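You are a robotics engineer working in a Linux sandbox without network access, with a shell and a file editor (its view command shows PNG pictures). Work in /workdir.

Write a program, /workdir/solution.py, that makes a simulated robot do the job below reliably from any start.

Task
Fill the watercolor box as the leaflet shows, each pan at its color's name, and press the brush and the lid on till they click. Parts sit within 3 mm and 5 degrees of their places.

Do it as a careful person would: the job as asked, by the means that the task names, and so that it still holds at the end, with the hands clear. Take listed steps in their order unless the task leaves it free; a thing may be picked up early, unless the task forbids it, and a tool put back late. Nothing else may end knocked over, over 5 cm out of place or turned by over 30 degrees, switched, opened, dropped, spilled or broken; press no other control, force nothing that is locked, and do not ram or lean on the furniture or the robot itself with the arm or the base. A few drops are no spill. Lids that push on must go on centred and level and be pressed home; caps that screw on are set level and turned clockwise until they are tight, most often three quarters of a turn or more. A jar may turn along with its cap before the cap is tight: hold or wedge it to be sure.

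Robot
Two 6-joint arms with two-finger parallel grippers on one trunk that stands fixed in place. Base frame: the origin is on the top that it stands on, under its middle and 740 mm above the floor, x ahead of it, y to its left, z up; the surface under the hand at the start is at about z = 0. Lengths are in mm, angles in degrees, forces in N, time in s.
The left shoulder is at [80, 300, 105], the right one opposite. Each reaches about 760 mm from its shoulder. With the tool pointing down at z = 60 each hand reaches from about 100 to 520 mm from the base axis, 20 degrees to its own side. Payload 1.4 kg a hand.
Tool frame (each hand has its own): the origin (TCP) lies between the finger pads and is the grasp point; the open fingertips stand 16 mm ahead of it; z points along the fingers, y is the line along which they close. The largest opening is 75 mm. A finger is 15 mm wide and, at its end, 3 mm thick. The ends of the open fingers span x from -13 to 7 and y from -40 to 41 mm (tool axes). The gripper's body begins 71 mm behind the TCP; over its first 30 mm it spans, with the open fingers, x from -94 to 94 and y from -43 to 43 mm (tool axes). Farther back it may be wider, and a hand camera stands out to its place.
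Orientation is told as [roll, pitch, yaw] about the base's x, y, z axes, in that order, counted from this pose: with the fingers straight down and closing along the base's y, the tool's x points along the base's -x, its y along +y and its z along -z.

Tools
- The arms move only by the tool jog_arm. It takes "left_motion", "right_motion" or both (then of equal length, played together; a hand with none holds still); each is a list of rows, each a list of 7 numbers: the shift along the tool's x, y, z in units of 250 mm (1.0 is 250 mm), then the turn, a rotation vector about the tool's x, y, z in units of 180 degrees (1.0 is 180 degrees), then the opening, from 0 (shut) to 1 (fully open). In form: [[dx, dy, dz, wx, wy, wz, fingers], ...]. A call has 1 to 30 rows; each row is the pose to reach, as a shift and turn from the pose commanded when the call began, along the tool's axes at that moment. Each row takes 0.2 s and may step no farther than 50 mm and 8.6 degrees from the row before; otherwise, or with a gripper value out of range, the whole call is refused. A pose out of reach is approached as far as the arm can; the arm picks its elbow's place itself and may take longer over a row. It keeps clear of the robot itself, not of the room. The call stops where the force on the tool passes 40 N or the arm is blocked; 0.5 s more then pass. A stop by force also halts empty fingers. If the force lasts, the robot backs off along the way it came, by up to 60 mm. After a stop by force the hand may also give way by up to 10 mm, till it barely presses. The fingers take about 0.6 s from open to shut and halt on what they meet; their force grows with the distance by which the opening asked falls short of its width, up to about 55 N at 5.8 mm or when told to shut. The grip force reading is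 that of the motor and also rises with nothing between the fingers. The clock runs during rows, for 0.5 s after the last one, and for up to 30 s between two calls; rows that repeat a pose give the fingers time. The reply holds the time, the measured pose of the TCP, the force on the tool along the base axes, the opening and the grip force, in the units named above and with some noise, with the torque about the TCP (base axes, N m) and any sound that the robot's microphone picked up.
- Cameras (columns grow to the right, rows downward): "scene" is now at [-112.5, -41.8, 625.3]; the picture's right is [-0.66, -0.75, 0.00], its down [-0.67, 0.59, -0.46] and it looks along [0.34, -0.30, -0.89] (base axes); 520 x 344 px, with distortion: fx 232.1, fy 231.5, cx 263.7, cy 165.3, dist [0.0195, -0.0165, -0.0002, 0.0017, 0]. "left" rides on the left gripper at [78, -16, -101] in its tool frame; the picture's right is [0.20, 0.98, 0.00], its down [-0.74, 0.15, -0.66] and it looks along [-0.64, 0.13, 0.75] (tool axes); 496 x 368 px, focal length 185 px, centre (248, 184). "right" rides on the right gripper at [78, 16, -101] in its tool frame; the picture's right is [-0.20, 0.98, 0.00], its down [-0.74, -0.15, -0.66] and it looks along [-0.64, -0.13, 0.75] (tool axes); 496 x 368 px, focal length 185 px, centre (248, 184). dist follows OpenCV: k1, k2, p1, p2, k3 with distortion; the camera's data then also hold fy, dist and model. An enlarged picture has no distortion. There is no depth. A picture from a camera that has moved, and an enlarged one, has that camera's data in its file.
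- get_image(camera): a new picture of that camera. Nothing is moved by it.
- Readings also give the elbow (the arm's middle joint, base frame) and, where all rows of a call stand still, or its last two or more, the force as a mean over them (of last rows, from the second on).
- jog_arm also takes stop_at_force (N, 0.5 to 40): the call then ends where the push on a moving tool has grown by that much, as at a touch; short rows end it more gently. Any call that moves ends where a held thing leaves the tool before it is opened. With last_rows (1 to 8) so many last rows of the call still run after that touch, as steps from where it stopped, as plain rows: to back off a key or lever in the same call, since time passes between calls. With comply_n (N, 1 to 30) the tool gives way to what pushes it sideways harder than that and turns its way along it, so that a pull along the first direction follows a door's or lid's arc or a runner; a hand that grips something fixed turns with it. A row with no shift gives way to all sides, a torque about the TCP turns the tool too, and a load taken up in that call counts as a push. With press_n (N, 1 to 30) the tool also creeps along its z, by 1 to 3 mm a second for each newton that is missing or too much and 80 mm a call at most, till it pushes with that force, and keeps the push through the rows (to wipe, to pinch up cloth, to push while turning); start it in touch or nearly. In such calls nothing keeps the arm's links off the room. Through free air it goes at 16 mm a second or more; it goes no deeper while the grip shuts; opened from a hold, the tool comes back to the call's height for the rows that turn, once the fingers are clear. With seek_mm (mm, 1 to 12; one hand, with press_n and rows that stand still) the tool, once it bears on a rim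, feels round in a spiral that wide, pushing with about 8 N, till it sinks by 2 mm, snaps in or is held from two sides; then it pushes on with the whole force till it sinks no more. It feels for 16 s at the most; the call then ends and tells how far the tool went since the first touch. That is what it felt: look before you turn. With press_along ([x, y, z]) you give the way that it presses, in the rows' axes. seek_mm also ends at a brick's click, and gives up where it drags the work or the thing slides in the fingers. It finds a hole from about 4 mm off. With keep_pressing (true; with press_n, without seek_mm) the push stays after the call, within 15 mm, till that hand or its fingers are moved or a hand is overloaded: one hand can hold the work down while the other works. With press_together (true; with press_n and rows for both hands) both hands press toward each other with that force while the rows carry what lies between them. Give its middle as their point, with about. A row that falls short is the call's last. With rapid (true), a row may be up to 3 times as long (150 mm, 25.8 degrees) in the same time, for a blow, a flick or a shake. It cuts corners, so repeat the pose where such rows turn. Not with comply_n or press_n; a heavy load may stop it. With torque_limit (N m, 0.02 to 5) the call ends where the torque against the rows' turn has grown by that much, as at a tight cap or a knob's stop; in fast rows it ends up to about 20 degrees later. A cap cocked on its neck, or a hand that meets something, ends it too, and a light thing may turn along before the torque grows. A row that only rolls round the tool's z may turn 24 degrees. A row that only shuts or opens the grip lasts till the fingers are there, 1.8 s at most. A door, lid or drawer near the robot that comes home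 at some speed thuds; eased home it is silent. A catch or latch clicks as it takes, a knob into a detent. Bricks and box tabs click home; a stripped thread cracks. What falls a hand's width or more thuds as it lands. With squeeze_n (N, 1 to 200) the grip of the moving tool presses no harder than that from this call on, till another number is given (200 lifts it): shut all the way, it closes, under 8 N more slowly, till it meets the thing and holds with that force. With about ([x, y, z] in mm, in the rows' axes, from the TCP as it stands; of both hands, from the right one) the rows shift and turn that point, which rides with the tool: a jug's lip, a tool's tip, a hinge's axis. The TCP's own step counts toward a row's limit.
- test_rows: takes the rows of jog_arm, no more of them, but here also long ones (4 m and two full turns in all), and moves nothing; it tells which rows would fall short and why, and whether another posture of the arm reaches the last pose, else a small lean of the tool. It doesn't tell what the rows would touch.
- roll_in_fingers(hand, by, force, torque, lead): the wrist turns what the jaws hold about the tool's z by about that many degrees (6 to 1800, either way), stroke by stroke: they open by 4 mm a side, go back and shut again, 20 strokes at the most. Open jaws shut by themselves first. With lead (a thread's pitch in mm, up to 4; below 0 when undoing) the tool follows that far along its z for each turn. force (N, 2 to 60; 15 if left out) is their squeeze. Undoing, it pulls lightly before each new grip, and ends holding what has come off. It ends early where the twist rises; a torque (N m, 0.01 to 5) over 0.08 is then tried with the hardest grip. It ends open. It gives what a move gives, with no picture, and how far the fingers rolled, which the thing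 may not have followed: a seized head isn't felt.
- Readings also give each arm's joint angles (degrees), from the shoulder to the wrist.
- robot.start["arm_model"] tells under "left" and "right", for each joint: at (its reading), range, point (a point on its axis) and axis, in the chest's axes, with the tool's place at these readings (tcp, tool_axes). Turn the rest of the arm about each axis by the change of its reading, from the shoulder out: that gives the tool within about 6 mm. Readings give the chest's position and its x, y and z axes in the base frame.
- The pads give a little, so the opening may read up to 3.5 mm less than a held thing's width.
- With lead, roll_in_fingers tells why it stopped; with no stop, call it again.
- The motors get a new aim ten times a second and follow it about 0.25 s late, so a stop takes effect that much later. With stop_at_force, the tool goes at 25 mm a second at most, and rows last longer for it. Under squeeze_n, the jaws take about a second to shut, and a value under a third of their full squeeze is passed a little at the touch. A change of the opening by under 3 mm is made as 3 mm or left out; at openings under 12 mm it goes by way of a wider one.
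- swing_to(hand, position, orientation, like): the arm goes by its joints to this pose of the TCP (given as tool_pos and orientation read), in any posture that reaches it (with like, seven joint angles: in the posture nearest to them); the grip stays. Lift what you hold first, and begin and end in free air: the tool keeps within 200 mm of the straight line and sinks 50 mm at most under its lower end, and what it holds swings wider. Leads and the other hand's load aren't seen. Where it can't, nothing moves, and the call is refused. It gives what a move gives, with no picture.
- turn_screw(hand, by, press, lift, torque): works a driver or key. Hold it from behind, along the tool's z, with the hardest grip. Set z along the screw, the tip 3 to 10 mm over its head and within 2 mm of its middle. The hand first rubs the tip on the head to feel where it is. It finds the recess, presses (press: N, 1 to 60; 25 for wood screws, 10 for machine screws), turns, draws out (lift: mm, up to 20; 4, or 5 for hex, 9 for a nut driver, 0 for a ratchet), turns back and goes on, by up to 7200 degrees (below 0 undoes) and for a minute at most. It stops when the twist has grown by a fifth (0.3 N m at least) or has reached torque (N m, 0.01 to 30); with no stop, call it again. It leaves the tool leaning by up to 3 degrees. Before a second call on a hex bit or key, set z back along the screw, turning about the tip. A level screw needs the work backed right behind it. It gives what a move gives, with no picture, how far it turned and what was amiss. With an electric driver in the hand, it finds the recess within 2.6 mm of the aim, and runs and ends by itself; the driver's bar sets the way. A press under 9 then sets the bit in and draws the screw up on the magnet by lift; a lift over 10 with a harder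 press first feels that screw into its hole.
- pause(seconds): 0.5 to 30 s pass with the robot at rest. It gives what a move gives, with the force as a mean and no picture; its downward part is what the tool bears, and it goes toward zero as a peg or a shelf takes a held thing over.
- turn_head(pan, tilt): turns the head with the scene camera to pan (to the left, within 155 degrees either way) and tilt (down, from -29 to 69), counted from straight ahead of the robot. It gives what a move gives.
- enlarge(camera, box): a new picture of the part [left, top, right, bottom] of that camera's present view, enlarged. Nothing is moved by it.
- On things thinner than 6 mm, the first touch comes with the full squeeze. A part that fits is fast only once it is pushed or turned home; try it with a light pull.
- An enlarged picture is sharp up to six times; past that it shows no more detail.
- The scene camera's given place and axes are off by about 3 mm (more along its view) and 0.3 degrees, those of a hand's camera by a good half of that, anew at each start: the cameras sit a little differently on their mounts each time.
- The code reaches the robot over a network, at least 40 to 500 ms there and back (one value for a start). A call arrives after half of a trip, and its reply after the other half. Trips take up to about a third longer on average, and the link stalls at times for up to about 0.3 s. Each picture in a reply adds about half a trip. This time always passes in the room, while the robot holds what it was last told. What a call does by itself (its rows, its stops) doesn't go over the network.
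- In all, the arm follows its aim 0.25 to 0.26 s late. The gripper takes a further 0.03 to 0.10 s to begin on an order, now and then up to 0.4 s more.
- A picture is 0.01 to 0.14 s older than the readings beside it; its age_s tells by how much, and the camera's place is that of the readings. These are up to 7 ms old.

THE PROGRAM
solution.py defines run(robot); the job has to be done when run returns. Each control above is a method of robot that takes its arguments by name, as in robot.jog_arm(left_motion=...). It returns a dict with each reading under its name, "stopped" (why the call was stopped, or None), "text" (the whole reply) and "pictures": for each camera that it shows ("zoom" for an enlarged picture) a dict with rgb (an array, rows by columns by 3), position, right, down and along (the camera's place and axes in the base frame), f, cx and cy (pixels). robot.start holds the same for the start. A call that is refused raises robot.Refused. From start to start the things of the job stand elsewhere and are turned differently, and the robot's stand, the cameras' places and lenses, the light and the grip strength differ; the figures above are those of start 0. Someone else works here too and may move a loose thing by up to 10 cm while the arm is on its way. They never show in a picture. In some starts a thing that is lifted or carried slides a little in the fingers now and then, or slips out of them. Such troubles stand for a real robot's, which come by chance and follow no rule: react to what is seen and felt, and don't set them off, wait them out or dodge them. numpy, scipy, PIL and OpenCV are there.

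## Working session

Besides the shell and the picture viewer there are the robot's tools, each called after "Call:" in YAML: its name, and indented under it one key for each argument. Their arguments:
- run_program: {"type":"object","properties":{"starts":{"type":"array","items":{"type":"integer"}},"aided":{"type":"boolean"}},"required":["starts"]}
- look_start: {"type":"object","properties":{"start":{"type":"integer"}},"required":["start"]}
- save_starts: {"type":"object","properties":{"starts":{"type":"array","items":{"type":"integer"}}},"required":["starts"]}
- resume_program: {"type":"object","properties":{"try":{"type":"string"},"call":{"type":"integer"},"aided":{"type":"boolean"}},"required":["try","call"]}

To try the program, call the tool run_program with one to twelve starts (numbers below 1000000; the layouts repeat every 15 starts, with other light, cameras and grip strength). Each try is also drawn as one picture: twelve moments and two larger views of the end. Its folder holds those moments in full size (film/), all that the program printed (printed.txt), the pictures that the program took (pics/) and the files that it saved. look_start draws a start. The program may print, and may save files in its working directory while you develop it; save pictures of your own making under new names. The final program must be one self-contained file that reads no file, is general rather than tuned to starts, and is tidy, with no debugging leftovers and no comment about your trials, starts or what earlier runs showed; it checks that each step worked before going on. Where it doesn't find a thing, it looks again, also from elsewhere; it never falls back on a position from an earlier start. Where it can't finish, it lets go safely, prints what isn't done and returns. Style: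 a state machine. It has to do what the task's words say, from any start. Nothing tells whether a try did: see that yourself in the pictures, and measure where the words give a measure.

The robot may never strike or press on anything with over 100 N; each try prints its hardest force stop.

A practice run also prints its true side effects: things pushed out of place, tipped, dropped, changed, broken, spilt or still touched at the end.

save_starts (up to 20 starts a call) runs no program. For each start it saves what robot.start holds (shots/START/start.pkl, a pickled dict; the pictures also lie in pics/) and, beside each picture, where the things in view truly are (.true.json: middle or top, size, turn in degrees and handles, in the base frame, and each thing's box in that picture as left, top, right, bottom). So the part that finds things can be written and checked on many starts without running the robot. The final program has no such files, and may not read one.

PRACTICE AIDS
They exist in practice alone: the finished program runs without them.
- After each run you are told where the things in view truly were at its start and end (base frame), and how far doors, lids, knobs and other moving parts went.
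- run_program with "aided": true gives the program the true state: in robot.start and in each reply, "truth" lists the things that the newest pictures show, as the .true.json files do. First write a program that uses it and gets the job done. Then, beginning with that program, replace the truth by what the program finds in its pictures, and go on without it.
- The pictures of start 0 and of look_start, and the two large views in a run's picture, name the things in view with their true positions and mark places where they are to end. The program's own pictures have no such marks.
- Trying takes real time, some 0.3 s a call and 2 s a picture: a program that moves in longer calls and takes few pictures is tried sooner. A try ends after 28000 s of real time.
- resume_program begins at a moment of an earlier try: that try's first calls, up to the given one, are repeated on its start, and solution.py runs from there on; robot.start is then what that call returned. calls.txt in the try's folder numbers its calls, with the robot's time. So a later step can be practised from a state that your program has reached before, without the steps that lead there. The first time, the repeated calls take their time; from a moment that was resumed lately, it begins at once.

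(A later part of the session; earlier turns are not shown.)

```bash
cd /workdir; cat src/p7_bench.py
```

```text
# ---------------------------------------------------------------------------------------------
# The bench: what is known of the things on it, and the ways to look at them
# ---------------------------------------------------------------------------------------------

AREA = ((-60, -900), (920, 900))  # the corners of the part of the table that is searched
LEVEL = (3, 3, 0.3, 0.3, 0.3, 3)  # the doubt in the pose of a thing that is taken to stand level
LOOSE = (5, 5, 3, 1, 1, 3)  # the same, as seen from an arm whose errors are not quite known


class Bench:
    def __init__(self, robot):
        self.robot = robot
        self.arms = [Arm(robot, hand) for hand in SIDE]
        self.tray, self.leaflet, self.rest = (Thing(k, k) for k in ("tray", "leaflet", "rest"))
        self.parts = job_parts()
        self.leaflet_merit = -1.0  # how well the leaflet showed when its pose was taken
        self.overviews = []  # the head camera's latest pictures, each with its mask
        self.footholds = [pose[:2, 3] for pose in (np.eye(4), *map(arm_base, SIDE))]

    def things(self, *skip):
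        return [thing for thing in (self.tray, self.leaflet, self.rest, *self.parts)
                if thing.pose is not None and thing not in skip]

    def blocks(self, *skip):
        return [block for thing in self.things(*skip) for block in blocks_of(thing.kind, thing.pose)]

    def other(self, arm):
        return self.arms[1 - self.arms.index(arm)]

    def room(self, arm, *skip):
        middles, radii = self.other(arm).balls()
        return Room(arm, self.blocks(*skip),
                    (np.vstack([middles, POLE_BALLS[:, :3]]), np.r_[radii, POLE_BALLS[:, 3]]))

    # Moving through free air

    def go(self, arm, postures, opening=None, load=None):
        """Take an arm to the first of these postures that it can get to; tells whether it did."""
        balls = hand_balls(arm.hand, round(max(arm.width, opening or 0)))
        if load is not None:
            balls = np.vstack([balls, load_balls(load.kind, arm.held)])
        room = self.room(arm, load)
        for margin, posture in itertools.product((20 if arm.looks > 1 else 30, 10), postures[:6]):
            way = room.route(posture, balls, margin)
            if way is not None:
                arm.follow(way, opening)
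                return True
        return False

    def park(self, arm, swing=0.0):
        posture = np.r_[swing * SIDE[arm.hand], PARKED[1:]]
        return abs(arm.joints - posture).max() < 8 or self.go(arm, [posture])

    # Searching

    def overview(self):
        """A sharp picture of all that the head camera sees, with its mask."""
        size = np.array(self.robot.start["pictures"]["scene"]["rgb"].shape[1::-1])
        corners = grid(*np.outer(size, (0, 0.3, 0.6)))
        view = View.joined([View.of(self.robot.enlarge(
            camera="scene", box=[int(edge) for edge in (*corner, *(corner + 0.4 * size))]
        )["pictures"]["zoom"]) for corner in corners])
        self.overviews = self.overviews[-2:] + [(view, past_robot(view, self.arms))]
        return self.overviews[-1]

    def find_leaflet(self):
        """Find the leaflet in the newest picture of the head camera."""
        fit = find_leaflet(*self.overviews[-1], (self.balls(*self.arms, margin=10), ()))
        if fit.share * fit.sight > self.leaflet_merit:
            self.leaflet.pose, self.leaflet_merit = fit.pose, fit.share * fit.sight

    def without_leaflet(self, view, free):
        corners = np.vstack([carry(LEAFLET_SHEET, grid((-210, 210), (0, LEAFLET_HEIGHT), (0,))),
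                             grid((-210, 210), (190,), (0,))])
        edges = [a + (b - a) * share for a, b in itertools.combinations(corners, 2)
                 for share in np.linspace(0, 1, 12)]
        seen = carry(inverse(view.camera) @ self.leaflet.pose, edges)
        seen, free = seen[seen[:, 2] > 20], free.copy()
        if len(seen) > 2:
            cv2.fillConvexPoly(free, cv2.convexHull(view.pixels(seen).astype(np.int32)), 0)
        return free

    def search(self, view, free, arm=None):
        """Note where this picture shows the tray and the parts that are not in it yet."""
        middle = (300, 0) if arm is None else view.on_level(view.size / 2, 0)[:2]
        area = AREA if arm is None else middle + np.array([[-250], [250]])
        table = ground_colour(view, middle, 240, free)
        maps, free = features(view, table), self.without_leaflet(view, free)
        cover = (self.balls(*self.arms, margin=5), ()) if arm is None else self.cover(arm)
        taken = [part for part in self.parts if part.done]
        for kind, pattern in PATTERNS.items():
            wanted = {thing.name: thing for thing in (self.tray, *self.parts)
                      if thing.kind == kind and thing not in taken}
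            if not wanted or kind == "tray" and arm is not None:
                continue
            reach, twist = 4 if kind == "pan" else 12, 0 if kind in ROUND else 0.7 * pattern.yaws.step
            fits = [settle(view, kind, pose, reach, twist,
                           LEVEL if arm is None else LOOSE, cover, self.outline(kind))
                    for pose in likely_poses(view, maps, free, kind, area)]
            for fit in sorted(fits, key=lambda fit: -fit.share):
                name = paint_of(view, fit.pose, table) if kind == "pan" else kind
                pose = levelled(fit.pose, BRUSH_AXIS * (kind == "brush"))
                solid = [blocks_of(thing.kind, thing.pose)[0] for thing in taken]
                if (fit.share > pattern.share and fit.sight > 0.5
                        and name in wanted and gaps(pose[:3, 3] + (0, 0, 10), 0, solid) > 5
                        and all(apart(pose, miss) > 15 for miss in wanted[name].missed)):
                    taken.append(wanted.pop(name))
                    self.put(taken[-1], pose)

    def put(self, thing, pose):
        """Note a thing's pose; what lies in the tray goes along with it."""
        thing.pose = pose
        self.footholds.append(pose[:2, 3])
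        if thing.kind == "brush" and pose[2, 3] > BRUSH_AXIS - 5:
            self.rest.pose = levelled(pose) @ shift(-3)
        if thing is self.tray:
            for part in self.parts:
                part.pose = pose @ part.seat if part.done else part.pose

    def find(self, *things):
        """Look from more and more places until the poses of these things are known."""
        for picture in self.pictures():
            self.search(*picture)
            if all(thing.pose is not None for thing in things):
                return True
        return False

    def pictures(self):
        """Pictures with their masks: past the arms, to the sides, then with the hands' cameras."""
        for swing in (0, 60):
            for arm in self.arms:
                self.park(arm, swing)
            yield self.overview()
        for arm in self.arms:
            self.park(arm)
        for spot in self.blind_spots() if self.tray.pose is not None else ():
            arm = self.arms[int(spot[1] < 0)]
            if self.take(arm) and self.go(arm, vantages(self.room(arm), spot, 150), OPENING):
                view = arm.look()
                yield view, past_robot(view, self.arms, 5), arm
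        pan, tilt = (float(angle) for angle in self.robot.start["head pan, tilt"])
        for arm in self.arms:
            self.park(arm)
        for aside in (35, -35, 0):
            self.robot.turn_head(pan=pan + aside, tilt=tilt)
            yield self.overview()

    def blind_spots(self):
        """Places near the known things that the head camera could not see, the nearest first."""
        spots = grid(np.arange(40, 720, 20), np.arange(-760, 761, 20), (12,))
        for view, free in self.overviews:
            pixels = view.show(spots)
            spots = spots[sample(self.without_leaflet(view, free), pixels) * view.holds(pixels) == 0]
        spots = spots[cdist(spots[:, :2], self.footholds[:3]).min(1) > 75]
        spots = spots[gaps(spots, 0, blocks_of("leaflet", self.leaflet.pose)) > 15]
        chosen = []
        for _ in range(8):
            if len(spots):
                chosen.append(spots[cdist(spots[:, :2], self.footholds[3:]).min(1).argmin()])
                spots = spots[np.linalg.norm(spots - chosen[-1], axis=1) > 130]
        return chosen

    def bare_spots(self, radius):
        """Places that surely lie on the table, and round which it is bare."""
        spots = grid(np.arange(60, 620, 20), np.arange(-560, 561, 20), (0,))
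        planes = ConvexHull(self.footholds).equations
        spots = spots[(spots[:, :2] @ planes[:, :2].T + planes[:, 2]).max(1) < 0]
        spots = spots[gaps(spots + (0, 0, 2), radius, self.blocks()) > 0]
        view, free = self.overviews[-1]
        bare = features(view, ground_colour(view, (300, 0), 240, free))["bare"] * free
        disc = np.pad(np.vstack([ring(size * radius, 4) for size in (0.4, 1, 1.6, 2)]), ((0, 0), (0, 1)))
        return spots[sample(bare, view.show(spots[:, None] + disc)).mean(1) > 0.9]

    # Looking from close by

    def outline(self, kind):
        return tray_outline(self.parts) if kind == "tray" else OUTLINES[kind]

    def balls(self, *arms, margin=0.0):
        balls = np.vstack([np.c_[arm.balls()] for arm in arms])
        return balls[:, :3], balls[:, 3] + margin

    def cover(self, arm, blocks=()):
        """What may hide edges from an arm's camera: its hand, and these blocks."""
        middles, radii = self.balls(arm, margin=1)
        return (middles[20:], radii[20:]), blocks

    def take(self, arm):
        """Make this the working arm: park the other, and learn its errors from the tray."""
        self.park(self.other(arm))
        for rolls in ((0, 30, -30), (70, 50, 30), (-70, -50, -30))[arm.lessons:]:
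            arm.find_fingertips()
            if self.go(arm, vantages(self.room(arm), self.tray.middle, 110, rolls), OPENING):
                self.see_tray(arm, learn=True)
            arm.lessons += 1
        return True

    def see_tray(self, arm, load=None, learn=False):
        """The tray's pose as this arm's camera sees it, or None."""
        view, tray = arm.look(), self.tray
        blocks = [] if load is None or load.kind == "lid" else blocks_of(load.kind, arm.load_pose)
        for part in self.parts:
            if part.done and part.kind != "lid":
                blocks += ([(part.pose @ shift(z=5.5), np.array([11, 17, 5.5]), 0)]
                           if part.kind == "pan" else blocks_of(part.kind, part.pose))
        cover, outline = self.cover(arm, blocks), self.outline("tray")
        fit = fit_outline([view], outline, tray.pose, (4, 4, 2, 0.7, 0.7, 1), 4, cover)
        if fit.share < 0.7 or arm.looks < 3:
            wide = settle(view, "tray", tray.pose, 40, 8, (20, 20, 10, 3, 3, 5), cover, outline)
            fit = max(wide, fit, key=lambda found: found.share)
        if fit.share < 0.5 or fit.sight < 0.15:
            return None
        if learn and (arm.looks < 3 or apart(fit.pose, tray.pose) < 12):
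            return arm.learn(fit.pose, tray.pose, (1.5, 1.5, 0.6, 0.2, 0.2, 0.4))
        if learn:
            self.put(tray, levelled(fit.pose))
        return fit.pose

    def see(self, arm, thing, reach=12.0):
        """Measure a part that lies under the hand; tells whether it is there."""
        kind, known = thing.kind, thing.pose
        view = arm.look(thing.middle, 2 if kind in ("lid", "brush") or reach > 20 else 3)
        guesses = [known, known @ flat(-38, 0, 180)] if kind == "brush" else [known]
        fit = max((settle(view, kind, guess, reach, 0 if kind in ROUND else 5, LOOSE,
                          self.cover(arm)) for guess in guesses), key=lambda found: found.share)
        if fit.share < 0.6 or fit.sight < 0.3:
            return False
        if kind == "pan" and known[2, 3] < 4 and thing.name != paint_of(
                view, fit.pose, ground_colour(view, thing.middle, 50)):
            return False
        seen = fit.pose
        if kind != "brush" and known[2, 3] < 4:
            doubt = 4 if arm.looks < 3 or apart(seen, known) < 10 else 100
            seen = arm.learn(seen, levelled(known), np.hypot(
                2 * fit.spread, (doubt, doubt, 0.7, 1.5, 1.5, 100 if kind in ROUND else doubt)))
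        height = seen[2, 3] if kind == "pan" else (seen[2, 3] + known[2, 3]) / 2
        self.put(thing, flat(*seen[:2, 3], yaw_of(known if kind in ROUND else seen), height))
        return True

    def see_load(self, arm, part, grip):
        """Measure how a part lies in the fingers; tells whether it was seen there."""
        kind, layer, outline = part.kind, LAYERS[part.kind], OUTLINES[part.kind]
        middle = carry(arm.load_pose @ inverse(part.pose), part.middle)
        view = arm.look(middle, 2 if kind in ("lid", "brush") else 3.5)
        order = [1, 0, 2, 4, 3, 5] if grip.crosswise else list(range(6))
        spread, cover = np.array([3, 0.4, 2.5, 0.6, 4, 0.6])[order], self.cover(arm)
        fit = fit_outline([view], outline, arm.load_pose, spread, 3, cover, layer)
        if fit.share < 0.8:
            slips = grid(np.arange(-14, 14.1, 1.5), (0,), np.arange(-12, 5, 1.5), (0,),
                         np.arange(-24, 25, 4), (0,))[:, order]
            pivot = shift(*carry(grip.tool, (0, 0, 10)))
            poses = arm.pose @ inverse(grip.tool) @ pivot @ np.array(
                [nudge(slip) for slip in slips]) @ inverse(pivot)
            contrasts = outline_contrast(view, outline[::1 + len(outline) // 100], poses, 3, layer)
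            fits = [fit_outline([view], outline, pose, spread, 2, cover, layer)
                    for pose in poses[np.argsort(-contrasts)[:3]]]
            fit = max(fit, *fits, key=lambda found: found.share)
        if fit.share > 0.55:
            arm.held = inverse(arm.pose) @ fit.pose
        return fit.share > 0.55

    def seated_outline(self, part):
        """The edges of a part that still show when it is in the tray."""
        outline = OUTLINES[part.kind]
        if part.kind in POCKETS:
            return outline[outline[:, 2] > (12 if part.kind == "pan" else DECK - FLOOR)]
        return outline
```

```bash
cd /workdir; cat src/p1_geometry.py src/p2_pictures.py src/p3_things.py
```

```text
"""Fill the watercolor box as its leaflet shows, and close it.

The head camera finds the things. The hand cameras then measure each part and the tray from
close by; these looks also calibrate the arms, whose readings are some degrees off. A state
machine takes one part after the other through find, plan, pick, place and check.

Lengths are in mm and angles in degrees. A pose is a 4 x 4 matrix. The frame of a thing has its
origin under its middle, on the surface that it stands on, and z upward.
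"""
import functools
import itertools
from dataclasses import dataclass, field

import cv2
import numpy as np
from scipy.optimize import least_squares
from scipy.sparse.csgraph import dijkstra
from scipy.spatial import ConvexHull
from scipy.spatial.distance import cdist
from scipy.spatial.transform import Rotation

# ---------------------------------------------------------------------------------------------
# Poses
# ---------------------------------------------------------------------------------------------

X, Y, Z = 0, 1, 2
DOWN = np.diag([-1.0, 1.0, -1.0, 1.0])  # the tool with its fingers straight down


def shift(x=0.0, y=0.0, z=0.0):
    pose = np.eye(4)
    pose[:3, 3] = x, y, z
    return pose


def turn(axis, degrees):
    """The turn about a coordinate axis; an array of angles gives an array of poses."""
    angle = np.radians(degrees)
    pose = np.zeros(np.shape(angle) + (4, 4))
    i, j = (axis + 1) % 3, (axis + 2) % 3
    pose[..., axis, axis] = pose[..., 3, 3] = 1
    pose[..., i, i] = pose[..., j, j] = np.cos(angle)
    pose[..., j, i] = np.sin(angle)
    pose[..., i, j] = -np.sin(angle)
    return pose


def flat(x, y, yaw, z=0.0):
    """The pose of a thing that stands level; arrays give an array of poses."""
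    x, y, yaw, z = np.broadcast_arrays(x, y, yaw, z)
    pose = turn(Z, yaw)
    pose[..., :3, 3] = np.stack([x, y, z], -1)
    return pose


def nudge(motion):
    """The pose for a shift and a rotation vector."""
    pose = shift(*motion[:3])
    pose[:3, :3] = Rotation.from_rotvec(motion[3:], degrees=True).as_matrix()
    return pose


def motion_of(pose):
    return np.r_[pose[:3, 3], Rotation.from_matrix(pose[:3, :3]).as_rotvec(degrees=True)]


def inverse(pose):
    return np.linalg.inv(pose)


def carry(pose, points):
    """The points, given in the frame of the pose, in the frame around it."""
    return np.asarray(points, float) @ np.swapaxes(pose[..., :3, :3], -1, -2) + (
        pose[..., None, :3, 3] if pose.ndim > 2 else pose[:3, 3])


def yaw_of(pose):
    return float(np.degrees(np.arctan2(pose[1, 0], pose[0, 0])))


def tilt_of(pose):
    return float(np.degrees(np.arccos(np.clip(pose[2, 2], -1, 1))))


def levelled(pose, z=0.0):
    return flat(pose[0, 3], pose[1, 3], yaw_of(pose), z)


def wrap(degrees, period=360.0):
    return (degrees + period / 2) % period - period / 2


def apart(a, b):
    """The level distance between two poses."""
    return float(np.hypot(*(a[:2, 3] - b[:2, 3])))


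def grid(*axes):
    return np.array(list(itertools.product(*axes)), float)


# ---------------------------------------------------------------------------------------------
# The robot's build
# ---------------------------------------------------------------------------------------------

SIDE = {"left": 1, "right": -1}
JOINT_AXES = (Z, Y, Y, Y, X, Z)
LINKS = ((20, 0, 0), (0, 0, 264), (-60, 0, 245), (0, 0, 74), (0, 0, 0), (44, 0, 166.5))
JOINT_LOW = np.array([-148.0, -88.0, 22.0, -88.0, -88.0, -118.0])
JOINT_HIGH = np.array([148.0, 118.0, 175.0, 88.0, 88.0, 118.0])
OPENING = 75.0
FINGER_REACH = 16.0  # how far the fingertips stand ahead of the TCP

# Balls (x, y, z, radius) that cover each link, in the frame of the joint before it.
LINK_BALLS = (
    [(0, 0, -60, 50), (20, 0, 0, 52)],
    [(0, 0, z, 40) for z in (50, 95, 140, 185, 225)] + [(0, 0, 264, 50)],
    [(-45, 0, 8, 48)] + [(-60, 0, z, 38) for z in (60, 100, 140, 180, 215)],
    [(0, 0, 0, 44), (0, 0, 38, 42), (-48, 0, 74, 42), (18, 0, 74, 34)],
    [(0, 0, 25, 33), (0, 0, 58, 33)],
)
POLE_BALLS = np.array([(0, 0, 10, 52)] + [(-0.3 * z, 0, z, 30) for z in range(50, 500, 30)])


def arm_base(hand):
    return shift(60, 300 * SIDE[hand], 105)


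def joint_frames(hand, joints):
    """The frames of the six joints and of the tool; also for an array of postures."""
    joints = np.asarray(joints, float)
    frames, pose = [], arm_base(hand)
    for i, (axis, link) in enumerate(zip(JOINT_AXES, LINKS)):
        frames.append(pose @ turn(axis, joints[..., i]))
        pose = frames[-1] @ shift(*link)
    return frames + [pose]


def tool_pose(hand, joints):
    return joint_frames(hand, joints)[-1]


def joints_for(hand, pose):
    """The elbow-up posture for a tool pose (or an array of them); NaN where it is too far."""
    wrist = pose[..., :3, 3] - 44 * pose[..., :3, 0] - 166.5 * pose[..., :3, 2]
    wrist = wrist - arm_base(hand)[:3, 3]
    swing = np.arctan2(wrist[..., 1], wrist[..., 0])
    axes = turn(Z, -np.degrees(swing)) @ pose
    pitch = np.arctan2(axes[..., 0, 2], axes[..., 2, 2]) % (2 * np.pi)
    out = np.hypot(wrist[..., 0], wrist[..., 1]) - 20 - 74 * np.sin(pitch)
    up = wrist[..., 2] - 74 * np.cos(pitch)
    upper, fore = 264.0, np.hypot(60, 245)
    cosine = (out ** 2 + up ** 2 - upper ** 2 - fore ** 2) / (2 * upper * fore)
    bend = np.arccos(np.where(abs(cosine) <= 1, cosine, np.nan))
    shoulder = np.arctan2(out, up) - np.arctan2(fore * np.sin(bend), upper + fore * cosine)
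    elbow = bend + np.arctan2(60, 245)
    return np.degrees(np.stack([
        swing, shoulder, elbow, pitch - shoulder - elbow,
        -np.arcsin(np.clip(axes[..., 1, 2], -1, 1)),
        np.arctan2(axes[..., 1, 0], axes[..., 1, 1])], -1))


def joint_room(joints):
    """How far the posture keeps from the nearest joint limit; below zero if out of reach."""
    room = np.minimum(joints - JOINT_LOW, JOINT_HIGH - joints).min(-1)
    return np.nan_to_num(room, nan=-100.0)


@functools.lru_cache(maxsize=64)
def hand_balls(hand, width):
    """Balls that cover the gripper, its fingers and its camera, in the tool's frame."""
    balls = [(x, y, -74, 19) for x in (-76, -43, -10) for y in (-26, 0, 26)]
    balls += [(92, -17 * SIDE[hand], -110, 20), (60, -14 * SIDE[hand], -112, 10),
              (25, -8 * SIDE[hand], -115, 10)]
    # At each height over the fingertip: its thickness, and how far back it spans.
    for height, thick, back in ((0, 3, -5.5), (3, 3.5, -8), (6, 4, -10), (10, 4.6, -13),
                                (14, 5.2, -16), (19, 6, -20), (25, 7, -25), (33, 9.5, -32),
                                (43, 13, -41), (55, 17, -56), (70, 24, -92)):
        radius = thick / 2
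        count = 1 + int(np.ceil((12 - back - thick) / (thick + 2)))
        front = 5.5 + min(height, 6) * 0.2 + height * 0.04
        for x in np.linspace(back + radius, front - radius, count):
            for side in (1, -1):
                balls.append((x, side * (width / 2 + radius),
                              FINGER_REACH - max(height, radius), radius))
    return np.array(balls, float)


def body_balls(frames, tool_balls):
    """The middles and radii of all balls of an arm, from the frames of its joints and tool."""
    groups = [np.array(balls, float) for balls in LINK_BALLS] + [tool_balls]
    middles = [carry(frame, balls[:, :3])
               for frame, balls in zip(frames[:5] + frames[6:], groups)]
    return np.concatenate(middles, -2), np.concatenate([balls[:, 3] for balls in groups])


# ---------------------------------------------------------------------------------------------
# Pictures
# ---------------------------------------------------------------------------------------------

class View:
    """A picture without distortion, with its lens and the pose that was read for its camera."""

    def __init__(self, rgb, lens, camera):
        self.rgb = rgb
        self.focal, self.middle = lens[0], np.array(lens[1:], float)
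        self.camera = camera
        self.size = np.array(rgb.shape[1::-1])
        self.layers = {}

    @classmethod
    def of(cls, picture):
        axes = np.array([picture["right"], picture["down"], picture["along"]], float).T
        camera = shift(*picture["position"])
        camera[:3, :3] = Rotation.from_matrix(axes).as_matrix()
        rgb, lens = np.ascontiguousarray(picture["rgb"]), [picture[k] for k in ("f", "cx", "cy")]
        if picture.get("dist") is not None:
            ideal = np.array([[lens[0], 0, lens[1] - 0.5], [0, lens[0], lens[2] - 0.5], [0, 0, 1]])
            real = ideal.copy()
            real[1, 1] = picture.get("fy", lens[0])
            rgb = cv2.undistort(rgb, real, np.array(picture["dist"], float), None, ideal)
        return cls(rgb, lens, camera)

    @classmethod
    def joined(cls, views):
        """One picture from overlapping enlargements of the same view."""
        focal = views[0].focal
        low = np.min([-v.middle * focal / v.focal for v in views], 0)
        high = np.max([(v.size - v.middle) * focal / v.focal for v in views], 0)
        size = tuple(int(n) for n in high - low)
        total, weights = np.zeros(size[::-1] + (3,), np.float32), np.zeros(size[::-1], np.float32)
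        for view in views:
            scale = focal / view.focal
            offset = (0.5 - view.middle) * scale - low - 0.5
            warp = np.array([[scale, 0, offset[0]], [0, scale, offset[1]]])
            ramps = [np.minimum(np.arange(n), np.arange(n)[::-1]) + 0.01 for n in view.size]
            weight = cv2.warpAffine(np.outer(ramps[1], ramps[0]).astype(np.float32), warp, size)
            total += weight[..., None] * cv2.warpAffine(
                view.rgb, warp, size, flags=cv2.INTER_CUBIC, borderMode=cv2.BORDER_REPLICATE)
            weights += weight
        rgb = total / np.maximum(weights, 1e-9)[..., None]
        return cls(np.clip(rgb + 0.5, 0, 255).astype(np.uint8), (focal, *-low), views[0].camera)

    def pixels(self, points):
        """Where points, given in the camera's frame, show."""
        return self.middle + self.focal * points[..., :2] / np.maximum(points[..., 2:], 1.0)

    def show(self, points):
        """Where points, given in the base frame, show."""
        return self.pixels(carry(inverse(self.camera), points))

    def holds(self, pixels, border=0.0):
        return ((pixels >= border) & (pixels <= self.size - border)).all(-1)

    def on_level(self, pixels, z):
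        """The points at height z that show at these pixels."""
        rays = (np.asarray(pixels, float) - self.middle) / self.focal
        rays = np.concatenate([rays, np.ones(rays.shape[:-1] + (1,))], -1) @ self.camera[:3, :3].T
        eye = self.camera[:3, 3]
        return eye + rays * (z - eye[2]) / np.minimum(rays[..., 2:], -1e-3)

    def layer(self, kind, blur=0.8):
        """The picture with even noise: all of its "colour", or one channel for "white" or "red"."""
        if (kind, blur) not in self.layers:
            roots = np.sqrt(self.rgb.astype(np.float32) + 5)
            red, green, blue = cv2.split(roots)
            image = {"colour": roots, "red": red - green,
                     "white": np.minimum(np.minimum(red, green), blue)}[kind]
            self.layers[kind, blur] = cv2.GaussianBlur(image, (0, 0), blur)
        return self.layers[kind, blur]


def rise(layer, difference):
    """How much an edge stands out; in colour it may rise or fall."""
    return np.sqrt((difference ** 2).mean(-1)) if layer == "colour" else difference


def sample(image, pixels):
    """The image's values at an array of pixels of any shape."""
    where = (np.clip(pixels, -1e4, 1e4).reshape(-1, 2) - 0.5).astype(np.float32)
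    count = len(where)
    where = np.pad(where, ((0, -count % 512 or 512), (0, 0))).reshape(-1, 512, 2)
    values = cv2.remap(image, where, None, cv2.INTER_LINEAR, borderMode=cv2.BORDER_REPLICATE)
    return values.reshape((-1,) + image.shape[2:])[:count].reshape(
        pixels.shape[:-1] + image.shape[2:])


def past_robot(view, arms, margin=12.0):
    """A mask of where the robot itself does not show in a picture."""
    mask = np.ones(view.rgb.shape[:2], np.uint8)
    groups = [arm.balls() for arm in arms] + [(POLE_BALLS[:, :3], POLE_BALLS[:, 3])]
    rays = np.random.default_rng(0).normal(size=(60, 3))
    rays /= np.linalg.norm(rays, axis=1, keepdims=True)
    for middles, radii in groups:
        for middle, radius in zip(carry(inverse(view.camera), middles), radii):
            skin = middle + rays * (radius + margin)
            skin = skin[skin[:, 2] > 30]
            if len(skin) > 2:
                cv2.fillConvexPoly(mask, cv2.convexHull(view.pixels(skin).astype(np.int32)), 0)
    return mask


def ground_colour(view, middle, radius, free=None):
    """The colour of the bare top around a point, though dark things may cover much of it."""
    steps = np.linspace(-radius, radius, 25)
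    pixels = view.show(grid(middle[0] + steps, middle[1] + steps, (0,)))
    pixels = pixels[view.holds(pixels) & (free is None or sample(free, pixels) > 0)]
    colours = sample(view.rgb, np.vstack([pixels, view.size / 2])).astype(np.float32)
    colours = colours[np.argsort(colours.sum(1))]
    return np.median(colours[len(colours) * 9 // 20:len(colours) * 3 // 4 + 1], 0)
# ---------------------------------------------------------------------------------------------
# The things of the job
# ---------------------------------------------------------------------------------------------

DECK, FLOOR = 13.8, 8.2  # heights of the tray's deck and of its pockets' floors
PAN_COLUMNS, PAN_ROW = np.arange(-102.0, 15.0, 29.0), 31.0
BAR_ROWS = {1: 54.5, -1: -61.85}  # where the labels show each colour as a bar
POCKETS = {"pan": (25.2, 37.2), "vial": 21.1, "cup": 39.1, "dish": (45.2, 45.2)}
CLIP_COLUMNS = (-66.0, -6.0)
BRUSH_AXIS = 17.0  # height of the brush's axis on its rest
LID_TOP = 38.0
LEAFLET_WIDTH, LEAFLET_HEIGHT = 421.0, 303.0
LEAFLET_SHEET = turn(X, 60)  # on its stand: x along its foot, y up the sheet, z out of its face
WARM_ROW = ("yellow", "orange", "red", "pink", "purple")
COOL_ROW = ("blue", "teal", "green", "brown", "black")
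ROUND = ("vial", "cup")


def block(size, at=(0, 0, 0), rounding=0.0):
    """A box (pose, half size, radius of its upright edges) that stands on the point at."""
    return shift(at[0], at[1], at[2] + size[2] / 2), np.array(size) / 2, rounding


BLOCKS = {
    "pan": [block((24, 36, 14))],
    "vial": [block((20, 20, 30), rounding=10)],
    "cup": [block((38, 38, 28), rounding=19)],
    "dish": [block((44, 44, 18))],
    "brush": [block((150, 10, 10), (0, 0, -5))],
    "rest": [block((88, 26, 4))] + [block((10, 24, 17), (x, 0, 0)) for x in (-34, 34)],
    "lid": [block((261, 141, LID_TOP)), block((70, 14, 22), (0, 0, LID_TOP))],
    "tray": [block((262, 142, DECK))] + [block((8, 16, 28), (x, 0, 0)) for x in CLIP_COLUMNS]
    + [block((4, 14, 25), (x, 0, 0)) for x in (-114.5, 42.5)],
    "leaflet": [(LEAFLET_SHEET @ shift(0, LEAFLET_HEIGHT / 2, -3),
                 np.array([LEAFLET_WIDTH / 2, LEAFLET_HEIGHT / 2, 3]), 0.0),
                block((420, 190, 3), (0, 95, 0)), block((240, 130, 90), (0, 122, 0)),
                block((240, 55, 180), (0, 135, 0))],
}


@dataclass(eq=False)
class Thing:
    name: str
    kind: str
    pose: np.ndarray = None  # where it was last seen, if anywhere
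    seat: np.ndarray = None  # its place in the tray's frame
    done: bool = False
    tries: int = 0
    missed: list = field(default_factory=list)  # where a close look did not show it

    @property
    def middle(self):
        return carry(self.pose, (0, 0, 49 if self.kind == "lid" else BLOCKS[self.kind][0][0][2, 3]))


def job_parts():
    """The parts in the order of the leaflet's steps."""
    parts = []
    for row, y in ((WARM_ROW, PAN_ROW), (COOL_ROW, -PAN_ROW)):
        # The pans beside the clips go in first, while the fingers have room at their long sides.
        parts += [Thing(row[i], "pan", seat=shift(PAN_COLUMNS[i], y, FLOOR))
                  for i in (1, 3, 0, 2, 4)]
    return parts + [Thing("vial", "vial", seat=shift(53, 35, FLOOR)),
                    Thing("dish", "dish", seat=shift(96, -30, FLOOR)),
                    Thing("cup", "cup", seat=shift(99, 31, FLOOR)),
                    Thing("brush", "brush", seat=shift(-36, 0, 22)),
                    Thing("lid", "lid", seat=shift(0, 0, FLOOR))]


def twins(kind):
    """The turns after which a thing of this kind looks and serves the same."""
    if kind == "brush":
        return turn(X, np.arange(-60, 61, 15))
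    return turn(Z, np.arange(0, 360, {"pan": 180, "lid": 180, "dish": 90}.get(kind, 15)))


@dataclass
class Grip:
    tool: np.ndarray  # the tool's pose in the thing's frame
    width: float
    cost: float
    crosswise: bool  # the fingers close along the thing's x


def grips(kind):
    """The ways to hold a thing. The tool leans about its closing line only, to reach far."""
    # The tool's turn, the width there, the fingertips' height and their shifts along the side.
    sides = {
        "pan": [(0, 36, 7.3, (0, 5, -5)), (90, 24, 7.3, (0, 6, -6))],
        "vial": [(0, 20, 8, (0,))],
        "cup": [(0, 38, 12, (0,))],
        "dish": [(0, 44, 8, (0, 8)), (0, 44, 10.5, (8, -8))],
        "brush": [(yaw, 10, height, (0, 10, -10)) for yaw in (0, 180) for height in (-5, -3)],
        "lid": [(0, 14, LID_TOP + 6, (0, 12))],
    }[kind]
    found = []
    for yaw, width, height, offsets in sides:
        for offset, lean in itertools.product(offsets, (0, 10, -10, 20, -20, 25, -25, 30, -30, 35)):
            tip = shift(-offset, 0, height + 5.5 * np.sin(np.radians(abs(lean))))
            tool = turn(Z, yaw) @ tip @ turn(Y, -lean) @ DOWN @ shift(z=-FINGER_REACH)
            cost = (lean / 15) ** 2 + abs(offset) / 4 + height - sides[0][2]
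            found.append(Grip(tool, width, cost, yaw == 90))
    return found


def gaps(middles, radii, blocks, far=50.0):
    """The least distance from each ball to any of the blocks, counted up to far."""
    shape, middles = middles.shape[:-1], middles.reshape(-1, 3)
    radii = np.broadcast_to(radii, shape).ravel()
    least = np.full(len(middles), far)
    for pose, half, rounding in blocks:
        near = np.flatnonzero(middles[:, 2] - radii < pose[2, 3] + abs(pose[2, :3]) @ half + far)
        over = abs((middles[near] - pose[:3, 3]) @ pose[:3, :3]) - half
        beside, above = over[:, :2] + rounding, over[:, 2]
        beside = (np.hypot(*np.maximum(beside, 0).T) - rounding
                  + np.minimum(np.maximum(*beside.T), 0))
        gap = (np.hypot(np.maximum(beside, 0), np.maximum(above, 0))
               + np.minimum(np.maximum(beside, above), 0))
        least[near] = np.minimum(least[near], gap - radii[near])
    return least.reshape(shape)


def blocks_of(kind, pose):
    return [(pose @ local, half, rounding) for local, half, rounding in BLOCKS[kind]]
```

```bash
cd /workdir; cat src/p4_outlines.py src/p4b_finding.py
```

```text
# ---------------------------------------------------------------------------------------------
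# Outlines: points on the edges of a thing, and how to fit them to a picture
# ---------------------------------------------------------------------------------------------

# The columns of an outline. Seen along ALONG, the brighter side of an edge is its left one. An
# edge shows from where FACING points and BEHIND does not; either may be nil. With a RADIUS, the
# point lies on the axis of a round part whose contour runs that far to its left.
POINT, ALONG, FACING, BEHIND, RADIUS = slice(0, 3), slice(3, 6), slice(6, 9), slice(9, 12), 12


def line(start, end, step, facing=(0, 0, 0), behind=(0, 0, 0), radius=(0, 0)):
    start, end = np.array(start, float), np.array(end, float)
    length = np.linalg.norm(end - start)
    count = max(1, round(length / step))
    shares = (np.arange(count)[:, None] + 0.5) / count
    return np.hstack([start + (end - start) * shares,
                      np.tile(np.r_[(end - start) / length, facing, behind], (count, 1)),
                      radius[0] + (radius[1] - radius[0]) * shares])


def loop(size, at, step, bright="inside", shows="all"):
    """A level rectangle, or a circle if size is a number; shows: "all", "near" or "far"."""
    if np.ndim(size):
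        corners = np.array([(1, 1), (-1, 1), (-1, -1), (1, -1)]) * size / 2
    else:
        angles = np.linspace(0, 2 * np.pi, round(np.pi * size / step), endpoint=False)
        corners = np.c_[np.cos(angles), np.sin(angles)] * size / 2 / np.cos(angles[1] / 2)
    corners = np.c_[corners, np.zeros(len(corners))] + at
    sides = []
    for start, end in zip(corners, np.roll(corners, -1, 0)):
        outward = np.cross(end - start, (0, 0, 1)) / np.linalg.norm(end - start)
        ends = (start, end) if bright == "inside" else (end, start)
        sides.append(line(*ends, step, outward * {"all": 0, "near": 1, "far": -1}[shows]))
    return np.vstack(sides)


def contour(start, end, radius, step, bright="inside"):
    """The two sides of a round part, with its radii at both ends."""
    radius = np.array(radius) * (-1 if bright == "inside" else 1)
    return np.vstack([line(start, end, step, radius=radius),
                      line(end, start, step, radius=radius[::-1])])


def silhouette(corners, step):
    """The edges that part a dark convex body from what is behind it."""
    hull, edges = ConvexHull(corners), []
    for face, plane, neighbours in zip(hull.simplices, hull.equations, hull.neighbors):
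        for i, neighbour in enumerate(neighbours):
            inside, start, end = hull.points[np.roll(face, -i)]
            normal, beyond = plane[:3], hull.equations[neighbour, :3]
            if np.cross(end - start, inside - start) @ normal > 0:
                start, end = end, start
            if normal @ beyond < 0.99:
                edges.append(line(start, end, step, normal, beyond))
    return np.vstack(edges)


def moved(outline, pose):
    outline = outline.copy()
    outline[:, :RADIUS] = (outline[:, :RADIUS].reshape(-1, 4, 3) @ pose[:3, :3].T).reshape(-1, 12)
    outline[:, POINT] += pose[:3, 3]
    return outline


def tray_outline(parts=()):
    """The tray with its labels and pockets, and with the pans that are in it."""
    edges = [loop((262, 142), (0, 0, 7.3), 4.5, "outside", "far"),
             loop((262, 142), (0, 0, 2.3), 4.5, "outside", "near")]
    for side in (1, -1):
        edges.append(loop((145.3, 12.35), (-44.05, side * 58.18, DECK), 3.6))
        edges += [loop((22.8, 2.53), (x, BAR_ROWS[side], DECK), 4.6, "outside") for x in PAN_COLUMNS]
    for part in parts or job_parts():
        at = part.seat[:2, 3]
        if part.kind in POCKETS and not part.done:
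            edges += [loop(POCKETS[part.kind], (*at, DECK), 4.5, "outside"),
                      loop(POCKETS[part.kind], (*at, FLOOR), 6, shows="far")]
        elif part.kind == "pan":
            edges += [loop((24.3, 36.3), (*at, FLOOR + 14), 7, shows="far"),
                      loop((20.8, 32.8), (*at, FLOOR + 14), 7, "outside")]
    return np.vstack(edges)


def finger_outline(width):
    """The fingertips in the tool's frame, as the hand's camera sees them."""
    edges = []
    for side in (1, -1):
        corners = np.array([(-19.1, 0, -0.7), (-5, 0, 15.3), (5.7, 0, 15.3), (5.7, 2.6, 15.3),
                            (6, 5.5, -1.7)])[::side]
        corners[:, 1] = side * (corners[:, 1] + width / 2)
        edges += [line(start, end, 1.3) for start, end in zip(corners, corners[1:])]
    return np.vstack(edges)


def pan_outline(step):
    return np.vstack([loop((24.15, 36.15), (0, 0, 14), step, shows="far"),
                      loop((21, 33), (0, 0, 14.2), step, "outside"),
                      loop((24.15, 36.15), (0, 0, 12.85), step, shows="near"),
                      loop((24, 36), (0, 0, 6.2), step, "outside", "near")])


def brush_outline():
    """The red handle and the brown bristles, which point along x."""
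    edges = [contour((0, 0, start), (0, 0, end), radii, 2.5) for start, end, *radii in (
        (-74, -66, 3.45, 4.5), (-66, -56, 4.5, 5), (-56, 36, 5, 5), (60, 65, 4.2, 4.1))]
    edges += [contour((0, 0, 66), (0, 0, 74), (3.9, 1), 1),
              loop(10, (0, 0, 36.7), 0.8, "outside", "near"),
              loop(8.4, (0, 0, 58.5), 0.8, shows="near")]
    angles = np.radians(np.arange(0, 360, 10))
    butt = silhouette([(radius * np.cos(angle), radius * np.sin(angle), z)
                       for z, radius in ((-75, 3.3), (-66, 4.5)) for angle in angles], 9)
    butt[:, ALONG] *= -1
    return moved(np.vstack(edges + [butt[butt[:, 2] < -74.9]]), turn(Y, 90))


def handle_outline(step):
    profile = ((35.9, LID_TOP - 0.8), (34.3, 56.5), (32.2, 60))
    return silhouette([(end * x, side * 6.8, z) for x, z in profile
                       for end in (1, -1) for side in (1, -1)], step)


OUTLINES = {
    "tray": tray_outline(),
    "pan": pan_outline(1.5),
    "vial": np.vstack([loop(17, (0, 0, 30), 1.3), loop(17, (0, 0, 22), 1.3, shows="near"),
                       loop(20, (0, 0, 1.5), 1.5, shows="near"),
                       contour((0, 0, 2), (0, 0, 19), (10, 10), 1.5),
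                       contour((0, 0, 23), (0, 0, 29), (8.5, 8.5), 1.5)]),
    "cup": np.vstack([loop(38, (0, 0, 28), 2), loop(32.9, (0, 0, 28), 2),
                      loop(38, (0, 0, 1.2), 2, shows="near"),
                      contour((0, 0, 3), (0, 0, 26), (19, 19), 2)]),
    "dish": np.vstack([loop((44, 44), (0, 0, 18), 2), loop(35.9, (0, 0, 18), 2.5),
                       loop((44, 44), (0, 0, 2.1), 2, shows="near")]),
    "brush": brush_outline(),
    "lid": handle_outline(2),
    "leaflet": moved(loop((LEAFLET_WIDTH, LEAFLET_HEIGHT), (0, LEAFLET_HEIGHT / 2, 0), 6),
                     LEAFLET_SHEET),
}
LAYERS = {"tray": "white", "pan": "white", "vial": "colour", "cup": "colour", "dish": "colour",
          "brush": "red", "lid": "white"}


def edge_points(outline, eye):
    """Where an outline's points lie as seen from the eye, and which of them face it."""
    rays = outline[:, POINT] - eye[..., None, :]
    rays = rays / np.linalg.norm(rays, axis=-1, keepdims=True)
    points = outline[:, POINT] + np.zeros_like(rays)
    if outline[:, RADIUS].any():
        left = np.cross(outline[:, ALONG], rays)
        left /= np.linalg.norm(left, axis=-1, keepdims=True) + 1e-9
        points = points + left * outline[:, RADIUS, None]
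    facing, behind = (-(rays * outline[:, side]).sum(-1) for side in (FACING, BEHIND))
    shown = np.where(outline[:, BEHIND].any(1), (facing > 0) & (behind <= 0), facing > 0.12)
    return points, shown | ~outline[:, FACING].any(1)


def hidden(eye, points, balls, blocks):
    """Which points lie behind one of the balls (middles, radii) or blocks."""
    rays = points - eye
    covered = np.zeros(len(points), bool)
    if balls is not None:
        middles, radii = balls[0] - eye, balls[1]
        lengths = np.linalg.norm(rays, axis=1, keepdims=True)
        depths = rays / lengths @ middles.T
        covered = (((middles ** 2).sum(1) - depths ** 2 < radii ** 2)
                   & (depths > 0) & (depths < lengths + radii)).any(1)
    for pose, half, _ in blocks:
        start, steps = carry(inverse(pose), eye), rays @ pose[:3, :3] + 1e-9
        walls = np.stack([(-half - 1 - start) / steps, (half + 1 - start) / steps])
        enter, leave = walls.min(0).max(1), walls.max(0).min(1)
        covered |= (enter < leave) & (enter < 1) & (leave > 0)
    return covered


def edge_offsets(view, layer, pixels, across, reach):
    """How far across (in pixels) the nearest rise of the layer lies, and how strong it is."""
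    blur = max(0.7, round(reach / 3) / 2)
    spacing = max(0.5, blur / 1.5)
    steps = np.arange(-np.ceil(reach / spacing) - 2, np.ceil(reach / spacing) + 3) * spacing
    along = np.c_[-across[:, 1], across[:, 0]]
    lines = pixels[:, None] + across[:, None] * steps[:, None]
    profile = sum(sample(view.layer(layer, blur), lines + along[:, None] * aside)
                  for aside in (-1.2, 0, 1.2)) / 3
    rises = rise(layer, profile[:, 2:] - profile[:, :-2])
    before, here, after = rises[:, :-2], rises[:, 1:-1], rises[:, 2:]
    peaks = np.where((here > before) & (here >= after) & (here > 0.1), here, 0)
    best = np.arange(len(pixels)), (peaks * np.exp(-(steps[2:-2] / reach) ** 2)).argmax(1)
    bend = np.minimum(before[best] - 2 * here[best] + after[best], -1e-6)
    offsets = steps[2:-2][best[1]] + spacing * (before[best] - after[best]) / bend / 2
    return np.where(peaks[best] > 0, offsets, 0), np.minimum(peaks[best], 1)


@dataclass
class Fit:
    pose: np.ndarray
    share: float  # of the edges in sight, how many were found in their place
    sight: float  # of the edges that face the camera, how many were in sight
    spread: np.ndarray  # the pose's standard deviations


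def fit_outline(views, outline, guess, spread, reach, cover=(None, ()), layer="white"):
    """The pose near the guess at which the outline lies on the pictures' edges.

    spread is the doubt in the guess, in the thing's own axes; reach is how far off, in mm, its
    edges may show; cover holds the balls and blocks that may stand in the way.
    """
    pose, prior = guess, np.diag(1 / np.array(spread, float) ** 2)
    eye = views[0].camera[:3, 3]
    for i, span in enumerate(np.geomspace(max(reach, 0.7), 0.7, 3 + int(reach ** 0.6))):
        points, shown = edge_points(outline, carry(inverse(pose), eye))
        if i % 3 == 0:
            free = ~hidden(eye, carry(pose, points), *cover)
        table = []
        for view in views:
            local = inverse(view.camera) @ pose
            seen = carry(local, points)
            use = shown & free & view.holds(view.pixels(seen), 3) & (seen[:, 2] > 30)
            if not use.any():
                continue
            seen, pixels = seen[use], view.pixels(seen[use])
            along = view.pixels(seen + outline[use, ALONG] @ local[:3, :3].T * 0.1) - pixels
            across = np.c_[along[:, 1], -along[:, 0]] / np.hypot(*along.T)[:, None]
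            scales = view.focal / seen[:, 2]
            window = max(span * np.median(scales), 1.5)
            offsets, strengths = edge_offsets(view, layer, pixels, across, window)
            slopes = np.c_[across, -(across * seen[:, :2]).sum(1) / seen[:, 2]] @ local[:3, :3]
            table.append(np.c_[slopes, np.radians(np.cross(points[use], slopes)), offsets / scales,
                               strengths, window / scales, np.maximum(0.7 / scales, 0.35)])
        if not table:
            return Fit(guess, 0.0, 0.0, np.array(spread, float))
        table = np.vstack(table)
        slopes, (offsets, strengths, windows, leeway) = table[:, :6], table[:, 6:].T
        motion, moved = np.zeros(6), motion_of(inverse(guess) @ pose)
        for tightness in (1, 0.6, 0.4, 0.3, 0.3):
            misses = (offsets - slopes @ motion) / (tightness * windows)
            weights = strengths / (1 + misses ** 2) ** 2 / (0.4 * windows) ** 2
            knowledge = slopes.T @ (slopes * weights[:, None]) + prior
            motion = np.linalg.solve(knowledge, slopes.T @ (weights * offsets) - prior @ moved)
        pose = pose @ nudge(motion)
    found = (abs(offsets - slopes @ motion) < leeway) & (strengths > 0.15)
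    return Fit(pose, found.mean(), len(found) / shown.sum(), np.sqrt(np.diag(inverse(knowledge))))


def outline_contrast(view, outline, poses, blur, layer="white"):
    """For each of these poses of a thing, how well its edges show in the picture."""
    contrasts, image = [], view.layer(layer, blur)
    for part in np.array_split(poses, 1 + len(poses) * len(outline) // 100000):
        local = inverse(view.camera) @ part
        eyes = -(local[:, None, :3, 3] @ local[:, :3, :3])[:, 0]
        points, shown = edge_points(outline, eyes)
        pixels = view.pixels(carry(local, points))
        along = view.pixels(carry(local, points + outline[:, ALONG])) - pixels
        across = along[..., ::-1] * (1, -1) / (np.linalg.norm(along, axis=-1)[..., None] + 1e-9)
        rises = rise(layer, sample(image, pixels + 1.2 * blur * across)
                     - sample(image, pixels - 1.2 * blur * across))
        rises = np.tanh(rises) * shown * view.holds(pixels)
        contrasts.append(rises.sum(1) / shown.sum(1))
    return np.concatenate(contrasts)
# ---------------------------------------------------------------------------------------------
# Finding things on the table
# ---------------------------------------------------------------------------------------------

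def features(view, table):
    """Maps from 0 to 1 of what a picture shows; table is the colour of the bare top."""
    white, shades = view.layer("white", 0.6), view.layer("colour", 0.6) / np.sqrt(table + 5)
    least, most = shades.min(2), shades.max(2)
    square = np.ones((5, 5), np.uint8)
    edges = cv2.morphologyEx(white, cv2.MORPH_GRADIENT, square[2:, 2:])
    maps = {
        "line": cv2.morphologyEx(white, cv2.MORPH_TOPHAT, square),
        "edge": edges / 0.8,
        "light": (least - 1.03) / 0.12,
        "dark": (0.93 - most) / 0.12,
        "red": (shades[..., 0] - shades[..., 1] - 0.04) / 0.12,
        "bare": np.min([(0.1 - most + least) / 0.04, (0.25 - abs(least - 0.97)) / 0.08,
                        (0.8 - edges) / 0.4], 0),
    }
    maps = {name: np.clip(image, 0, 1) for name, image in maps.items()}
    return maps | {"not " + name: 1 - image for name, image in maps.items()}


def ring(size, step):
    return loop(size, (0, 0, 0), step)[:, :2]


def patch(size, at, step):
    return grid(*[np.arange(step - s, s, 2 * step) / 2 for s in size]) + at


@dataclass
class Pattern:
    """How a kind of thing looks from above."""
    step: float
    yaws: range
    count: int  # how many of the likeliest places to look into
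    share: float  # of its edges, how many have to show there
    marks: list  # features, each with the height and the points at which it shows


PATTERNS = {
    "tray": Pattern(5, range(0, 360, 5), 3, 0.6, [
        ("dark", DECK, patch((250, 90), (0, 0), 5)), ("dark", DECK, patch((80, 130), (85, 0), 5)),
        ("not dark", DECK, patch((140, 10), (-44, 58), 5)),
        ("not dark", DECK, patch((140, 10), (-44, -58), 5)), ("bare", 7, ring((295, 175), 5))]),
    "pan": Pattern(1.5, range(0, 180, 10), 16, 0.5, [
        ("line", 14, side) for side in np.split(ring((22.5, 34.5), 1.15), [20, 50, 70])] + [
        ("not line", 14, patch((12, 24), (0, 0), 1.5))]),
    "vial": Pattern(2, range(1), 6, 0.55, [
        ("dark", 30, ring(11, 2)), ("red", 18, ring(18, 2)), ("bare", 15, ring(56, 2))]),
    "dish": Pattern(2, range(0, 90, 10), 4, 0.7, [
        ("light", 18, side) for side in np.split(ring((40, 40), 2), 4)] + [
        ("bare", 9, ring((70, 70), 3))]),
    "brush": Pattern(2.5, range(0, 180, 4), 4, 0.55, [
        ("red", BRUSH_AXIS, patch((50, 5), (x, 0), 2.5)) for x in (-27, 27)] + [
        ("not red", BRUSH_AXIS, patch((100, 5), (0, y), 2.5)) for y in (12, -12)]),
    "cup": Pattern(1.5, range(1), 14, 0.4, [
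        ("edge", 28, arc) for arc in np.array_split(ring(35, 1.5), 4)] + [
        ("bare", 14, ring(76, 3))]),
    "lid": Pattern(3, range(0, 180, 6), 5, 0.65, [
        ("dark", 50, patch((30, 9), (x, 0), 3)) for x in (-17, 17)] + [
        ("bare", 50, side) for side in np.split(ring((104, 60), 4), [26, 41, 67])]),
}


def likely_poses(view, maps, free, kind, area):
    """The level poses in an area (two corners) at which the picture looks most like a kind."""
    pattern, plans = PATTERNS[kind], []
    xs, ys = (np.arange(low, high, pattern.step) for low, high in np.transpose(area))
    for name, z, _ in pattern.marks:
        pixels = view.show(np.stack(np.meshgrid(xs, ys, z, indexing="ij"), -1)[:, :, 0])
        unseen = np.float32(0.6 if name == "bare" or "not" in name else 0.1)
        plans.append(np.where(sample(free, pixels) * view.holds(pixels),
                              sample(maps[name], pixels), unseen))
    best, yaws = np.zeros((2, len(xs), len(ys)))
    for yaw in pattern.yaws:
        scores = 1.0
        for plan, (_, _, points) in zip(plans, pattern.marks):
            cells = np.round(points @ turn(Z, yaw)[:2, :2].T / pattern.step).astype(int)
            half = abs(cells).max(0)
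            kernel = np.zeros(2 * half + 1, np.float32)
            np.add.at(kernel, tuple((cells + half).T), 1 / len(cells))
            scores = scores * cv2.filter2D(plan, -1, kernel)
        yaws[scores > best] = yaw
        best = np.maximum(best, scores)
    poses, near = [], int(22 / pattern.step)
    while len(poses) < pattern.count and best.max() > 0.1:
        i, j = np.unravel_index(best.argmax(), best.shape)
        poses.append(flat(xs[i], ys[j], yaws[i, j]))
        best[max(i - near, 0):i + near, max(j - near, 0):j + near] = 0
    if kind == "brush":  # only its red part was looked for, which lies off its middle
        return [pose @ flat(x, 0, yaw, BRUSH_AXIS) for pose in poses
                for x, yaw in ((19, 0), (-19, 180))]
    return poses


def settle(view, kind, pose, reach, twist, spread, cover, outline=None):
    """Fit a thing that lies within reach (mm) and twist (degrees) of the pose."""
    outline, layer = OUTLINES[kind] if outline is None else outline, LAYERS[kind]
    scale = view.focal / np.linalg.norm((view.camera - pose)[:3, 3])
    step = max(reach / 9, 1.0, 1.3 / scale)
    turns = int(np.radians(twist) * abs(outline[:, :2]).max() / step / 1.5 + 0.7)
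    shifts = np.linspace(-reach, reach, 2 * int(reach / step) + 1)
    yaws = np.linspace(-twist, twist, 2 * turns + 1) * (turns > 0)
    poses = pose @ flat(*grid(shifts, shifts, yaws).T)
    contrasts = outline_contrast(view, outline[::1 + len(outline) // 120], poses,
                                 float(np.clip(round(step * scale / 1.5), 1, 4)), layer)
    fits = []
    for _ in range(1 + int(reach / 10)):
        best = poses[contrasts.argmax()]
        contrasts[np.hypot(*(poses - best)[:, :2, 3].T) < 2.5 * step] = -1
        fits.append(fit_outline([view], outline, best, spread, 1.5 * step, cover, layer))
    return max(fits, key=lambda fit: fit.share)


# Each paint's red, green and blue, as the root of their ratio to those of the bare top.
PAINTS = {
    "yellow": (1.31, 1.23, 0.68), "orange": (1.30, 0.99, 0.68), "red": (1.25, 0.68, 0.70),
    "pink": (1.30, 0.86, 1.05), "purple": (0.95, 0.73, 1.10), "blue": (0.68, 0.87, 1.22),
    "teal": (0.66, 1.12, 1.12), "green": (0.74, 1.10, 0.80), "brown": (0.94, 0.79, 0.70),
    "black": (0.70, 0.70, 0.70),
}


def paint_of(view, pose, table):
    """The name of the paint in the pan at this pose, or None if it is like none of them."""
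    pixels = view.show(carry(pose, grid(np.linspace(-7, 7, 5), np.linspace(-12, 12, 7), (14,))))
    shades = np.sqrt(np.median(sample(view.rgb, pixels), 0) / table)
    misses = shades - np.array(list(PAINTS.values()))
    misses = np.linalg.norm(misses - 0.5 * misses.mean(1, keepdims=True), axis=1)
    return list(PAINTS)[misses.argmin()] if misses.min() < 0.2 else None


def find_leaflet(view, free, cover):
    """The fit of the leaflet's sheet: bright paper with darker things around it."""
    paper = features(view, ground_colour(view, (300, 0), 240, free))["light"]
    face, inner, outer = (carry(LEAFLET_SHEET @ shift(0, LEAFLET_HEIGHT / 2), np.pad(points, ((0, 0), (0, 1))))
                          for points in (patch((400, 280), (0, 0), 45), ring((385, 265), 30),
                                         ring((455, 335), 30)))

    def score(poses):
        total = 0
        for points, weight, level in ((face, 1, 0.5), (inner, 1.5, 0.5), (outer, -1, 0.25)):
            pixels = view.show(carry(poses, points))
            seen = sample(free, pixels) * view.holds(pixels)
            total = total + weight * (seen * (sample(paper, pixels) - level)).mean(1)
        return total

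    def fit(pose):
        return fit_outline([view], OUTLINES["leaflet"], pose, (20, 20, 3, 2, 2, 5), 22, cover)

    def merit(found):
        return found.share ** 2 * found.sight + score(found.pose[None])[0] / 3

    poses = flat(*grid(np.arange(200, 901, 25), np.arange(-700, 701, 25), np.arange(0, 360, 8)).T)
    poses = poses[(poses[:, :3, 1] * poses[:, :3, 3]).sum(1) > -60]  # those that face the robot
    scores = np.concatenate([score(part) for part in np.array_split(poses, 30)])
    best = max(map(fit, poses[np.argsort(-scores)[:30]]), key=merit)
    for motion in np.random.default_rng(0).normal(size=(60, 6)) * (15, 15, 8, 4, 3, 3):
        if best.share < 0.9:  # it may stand askew
            best = max(best, fit(best.pose @ nudge(motion)), key=merit)
    return best
```

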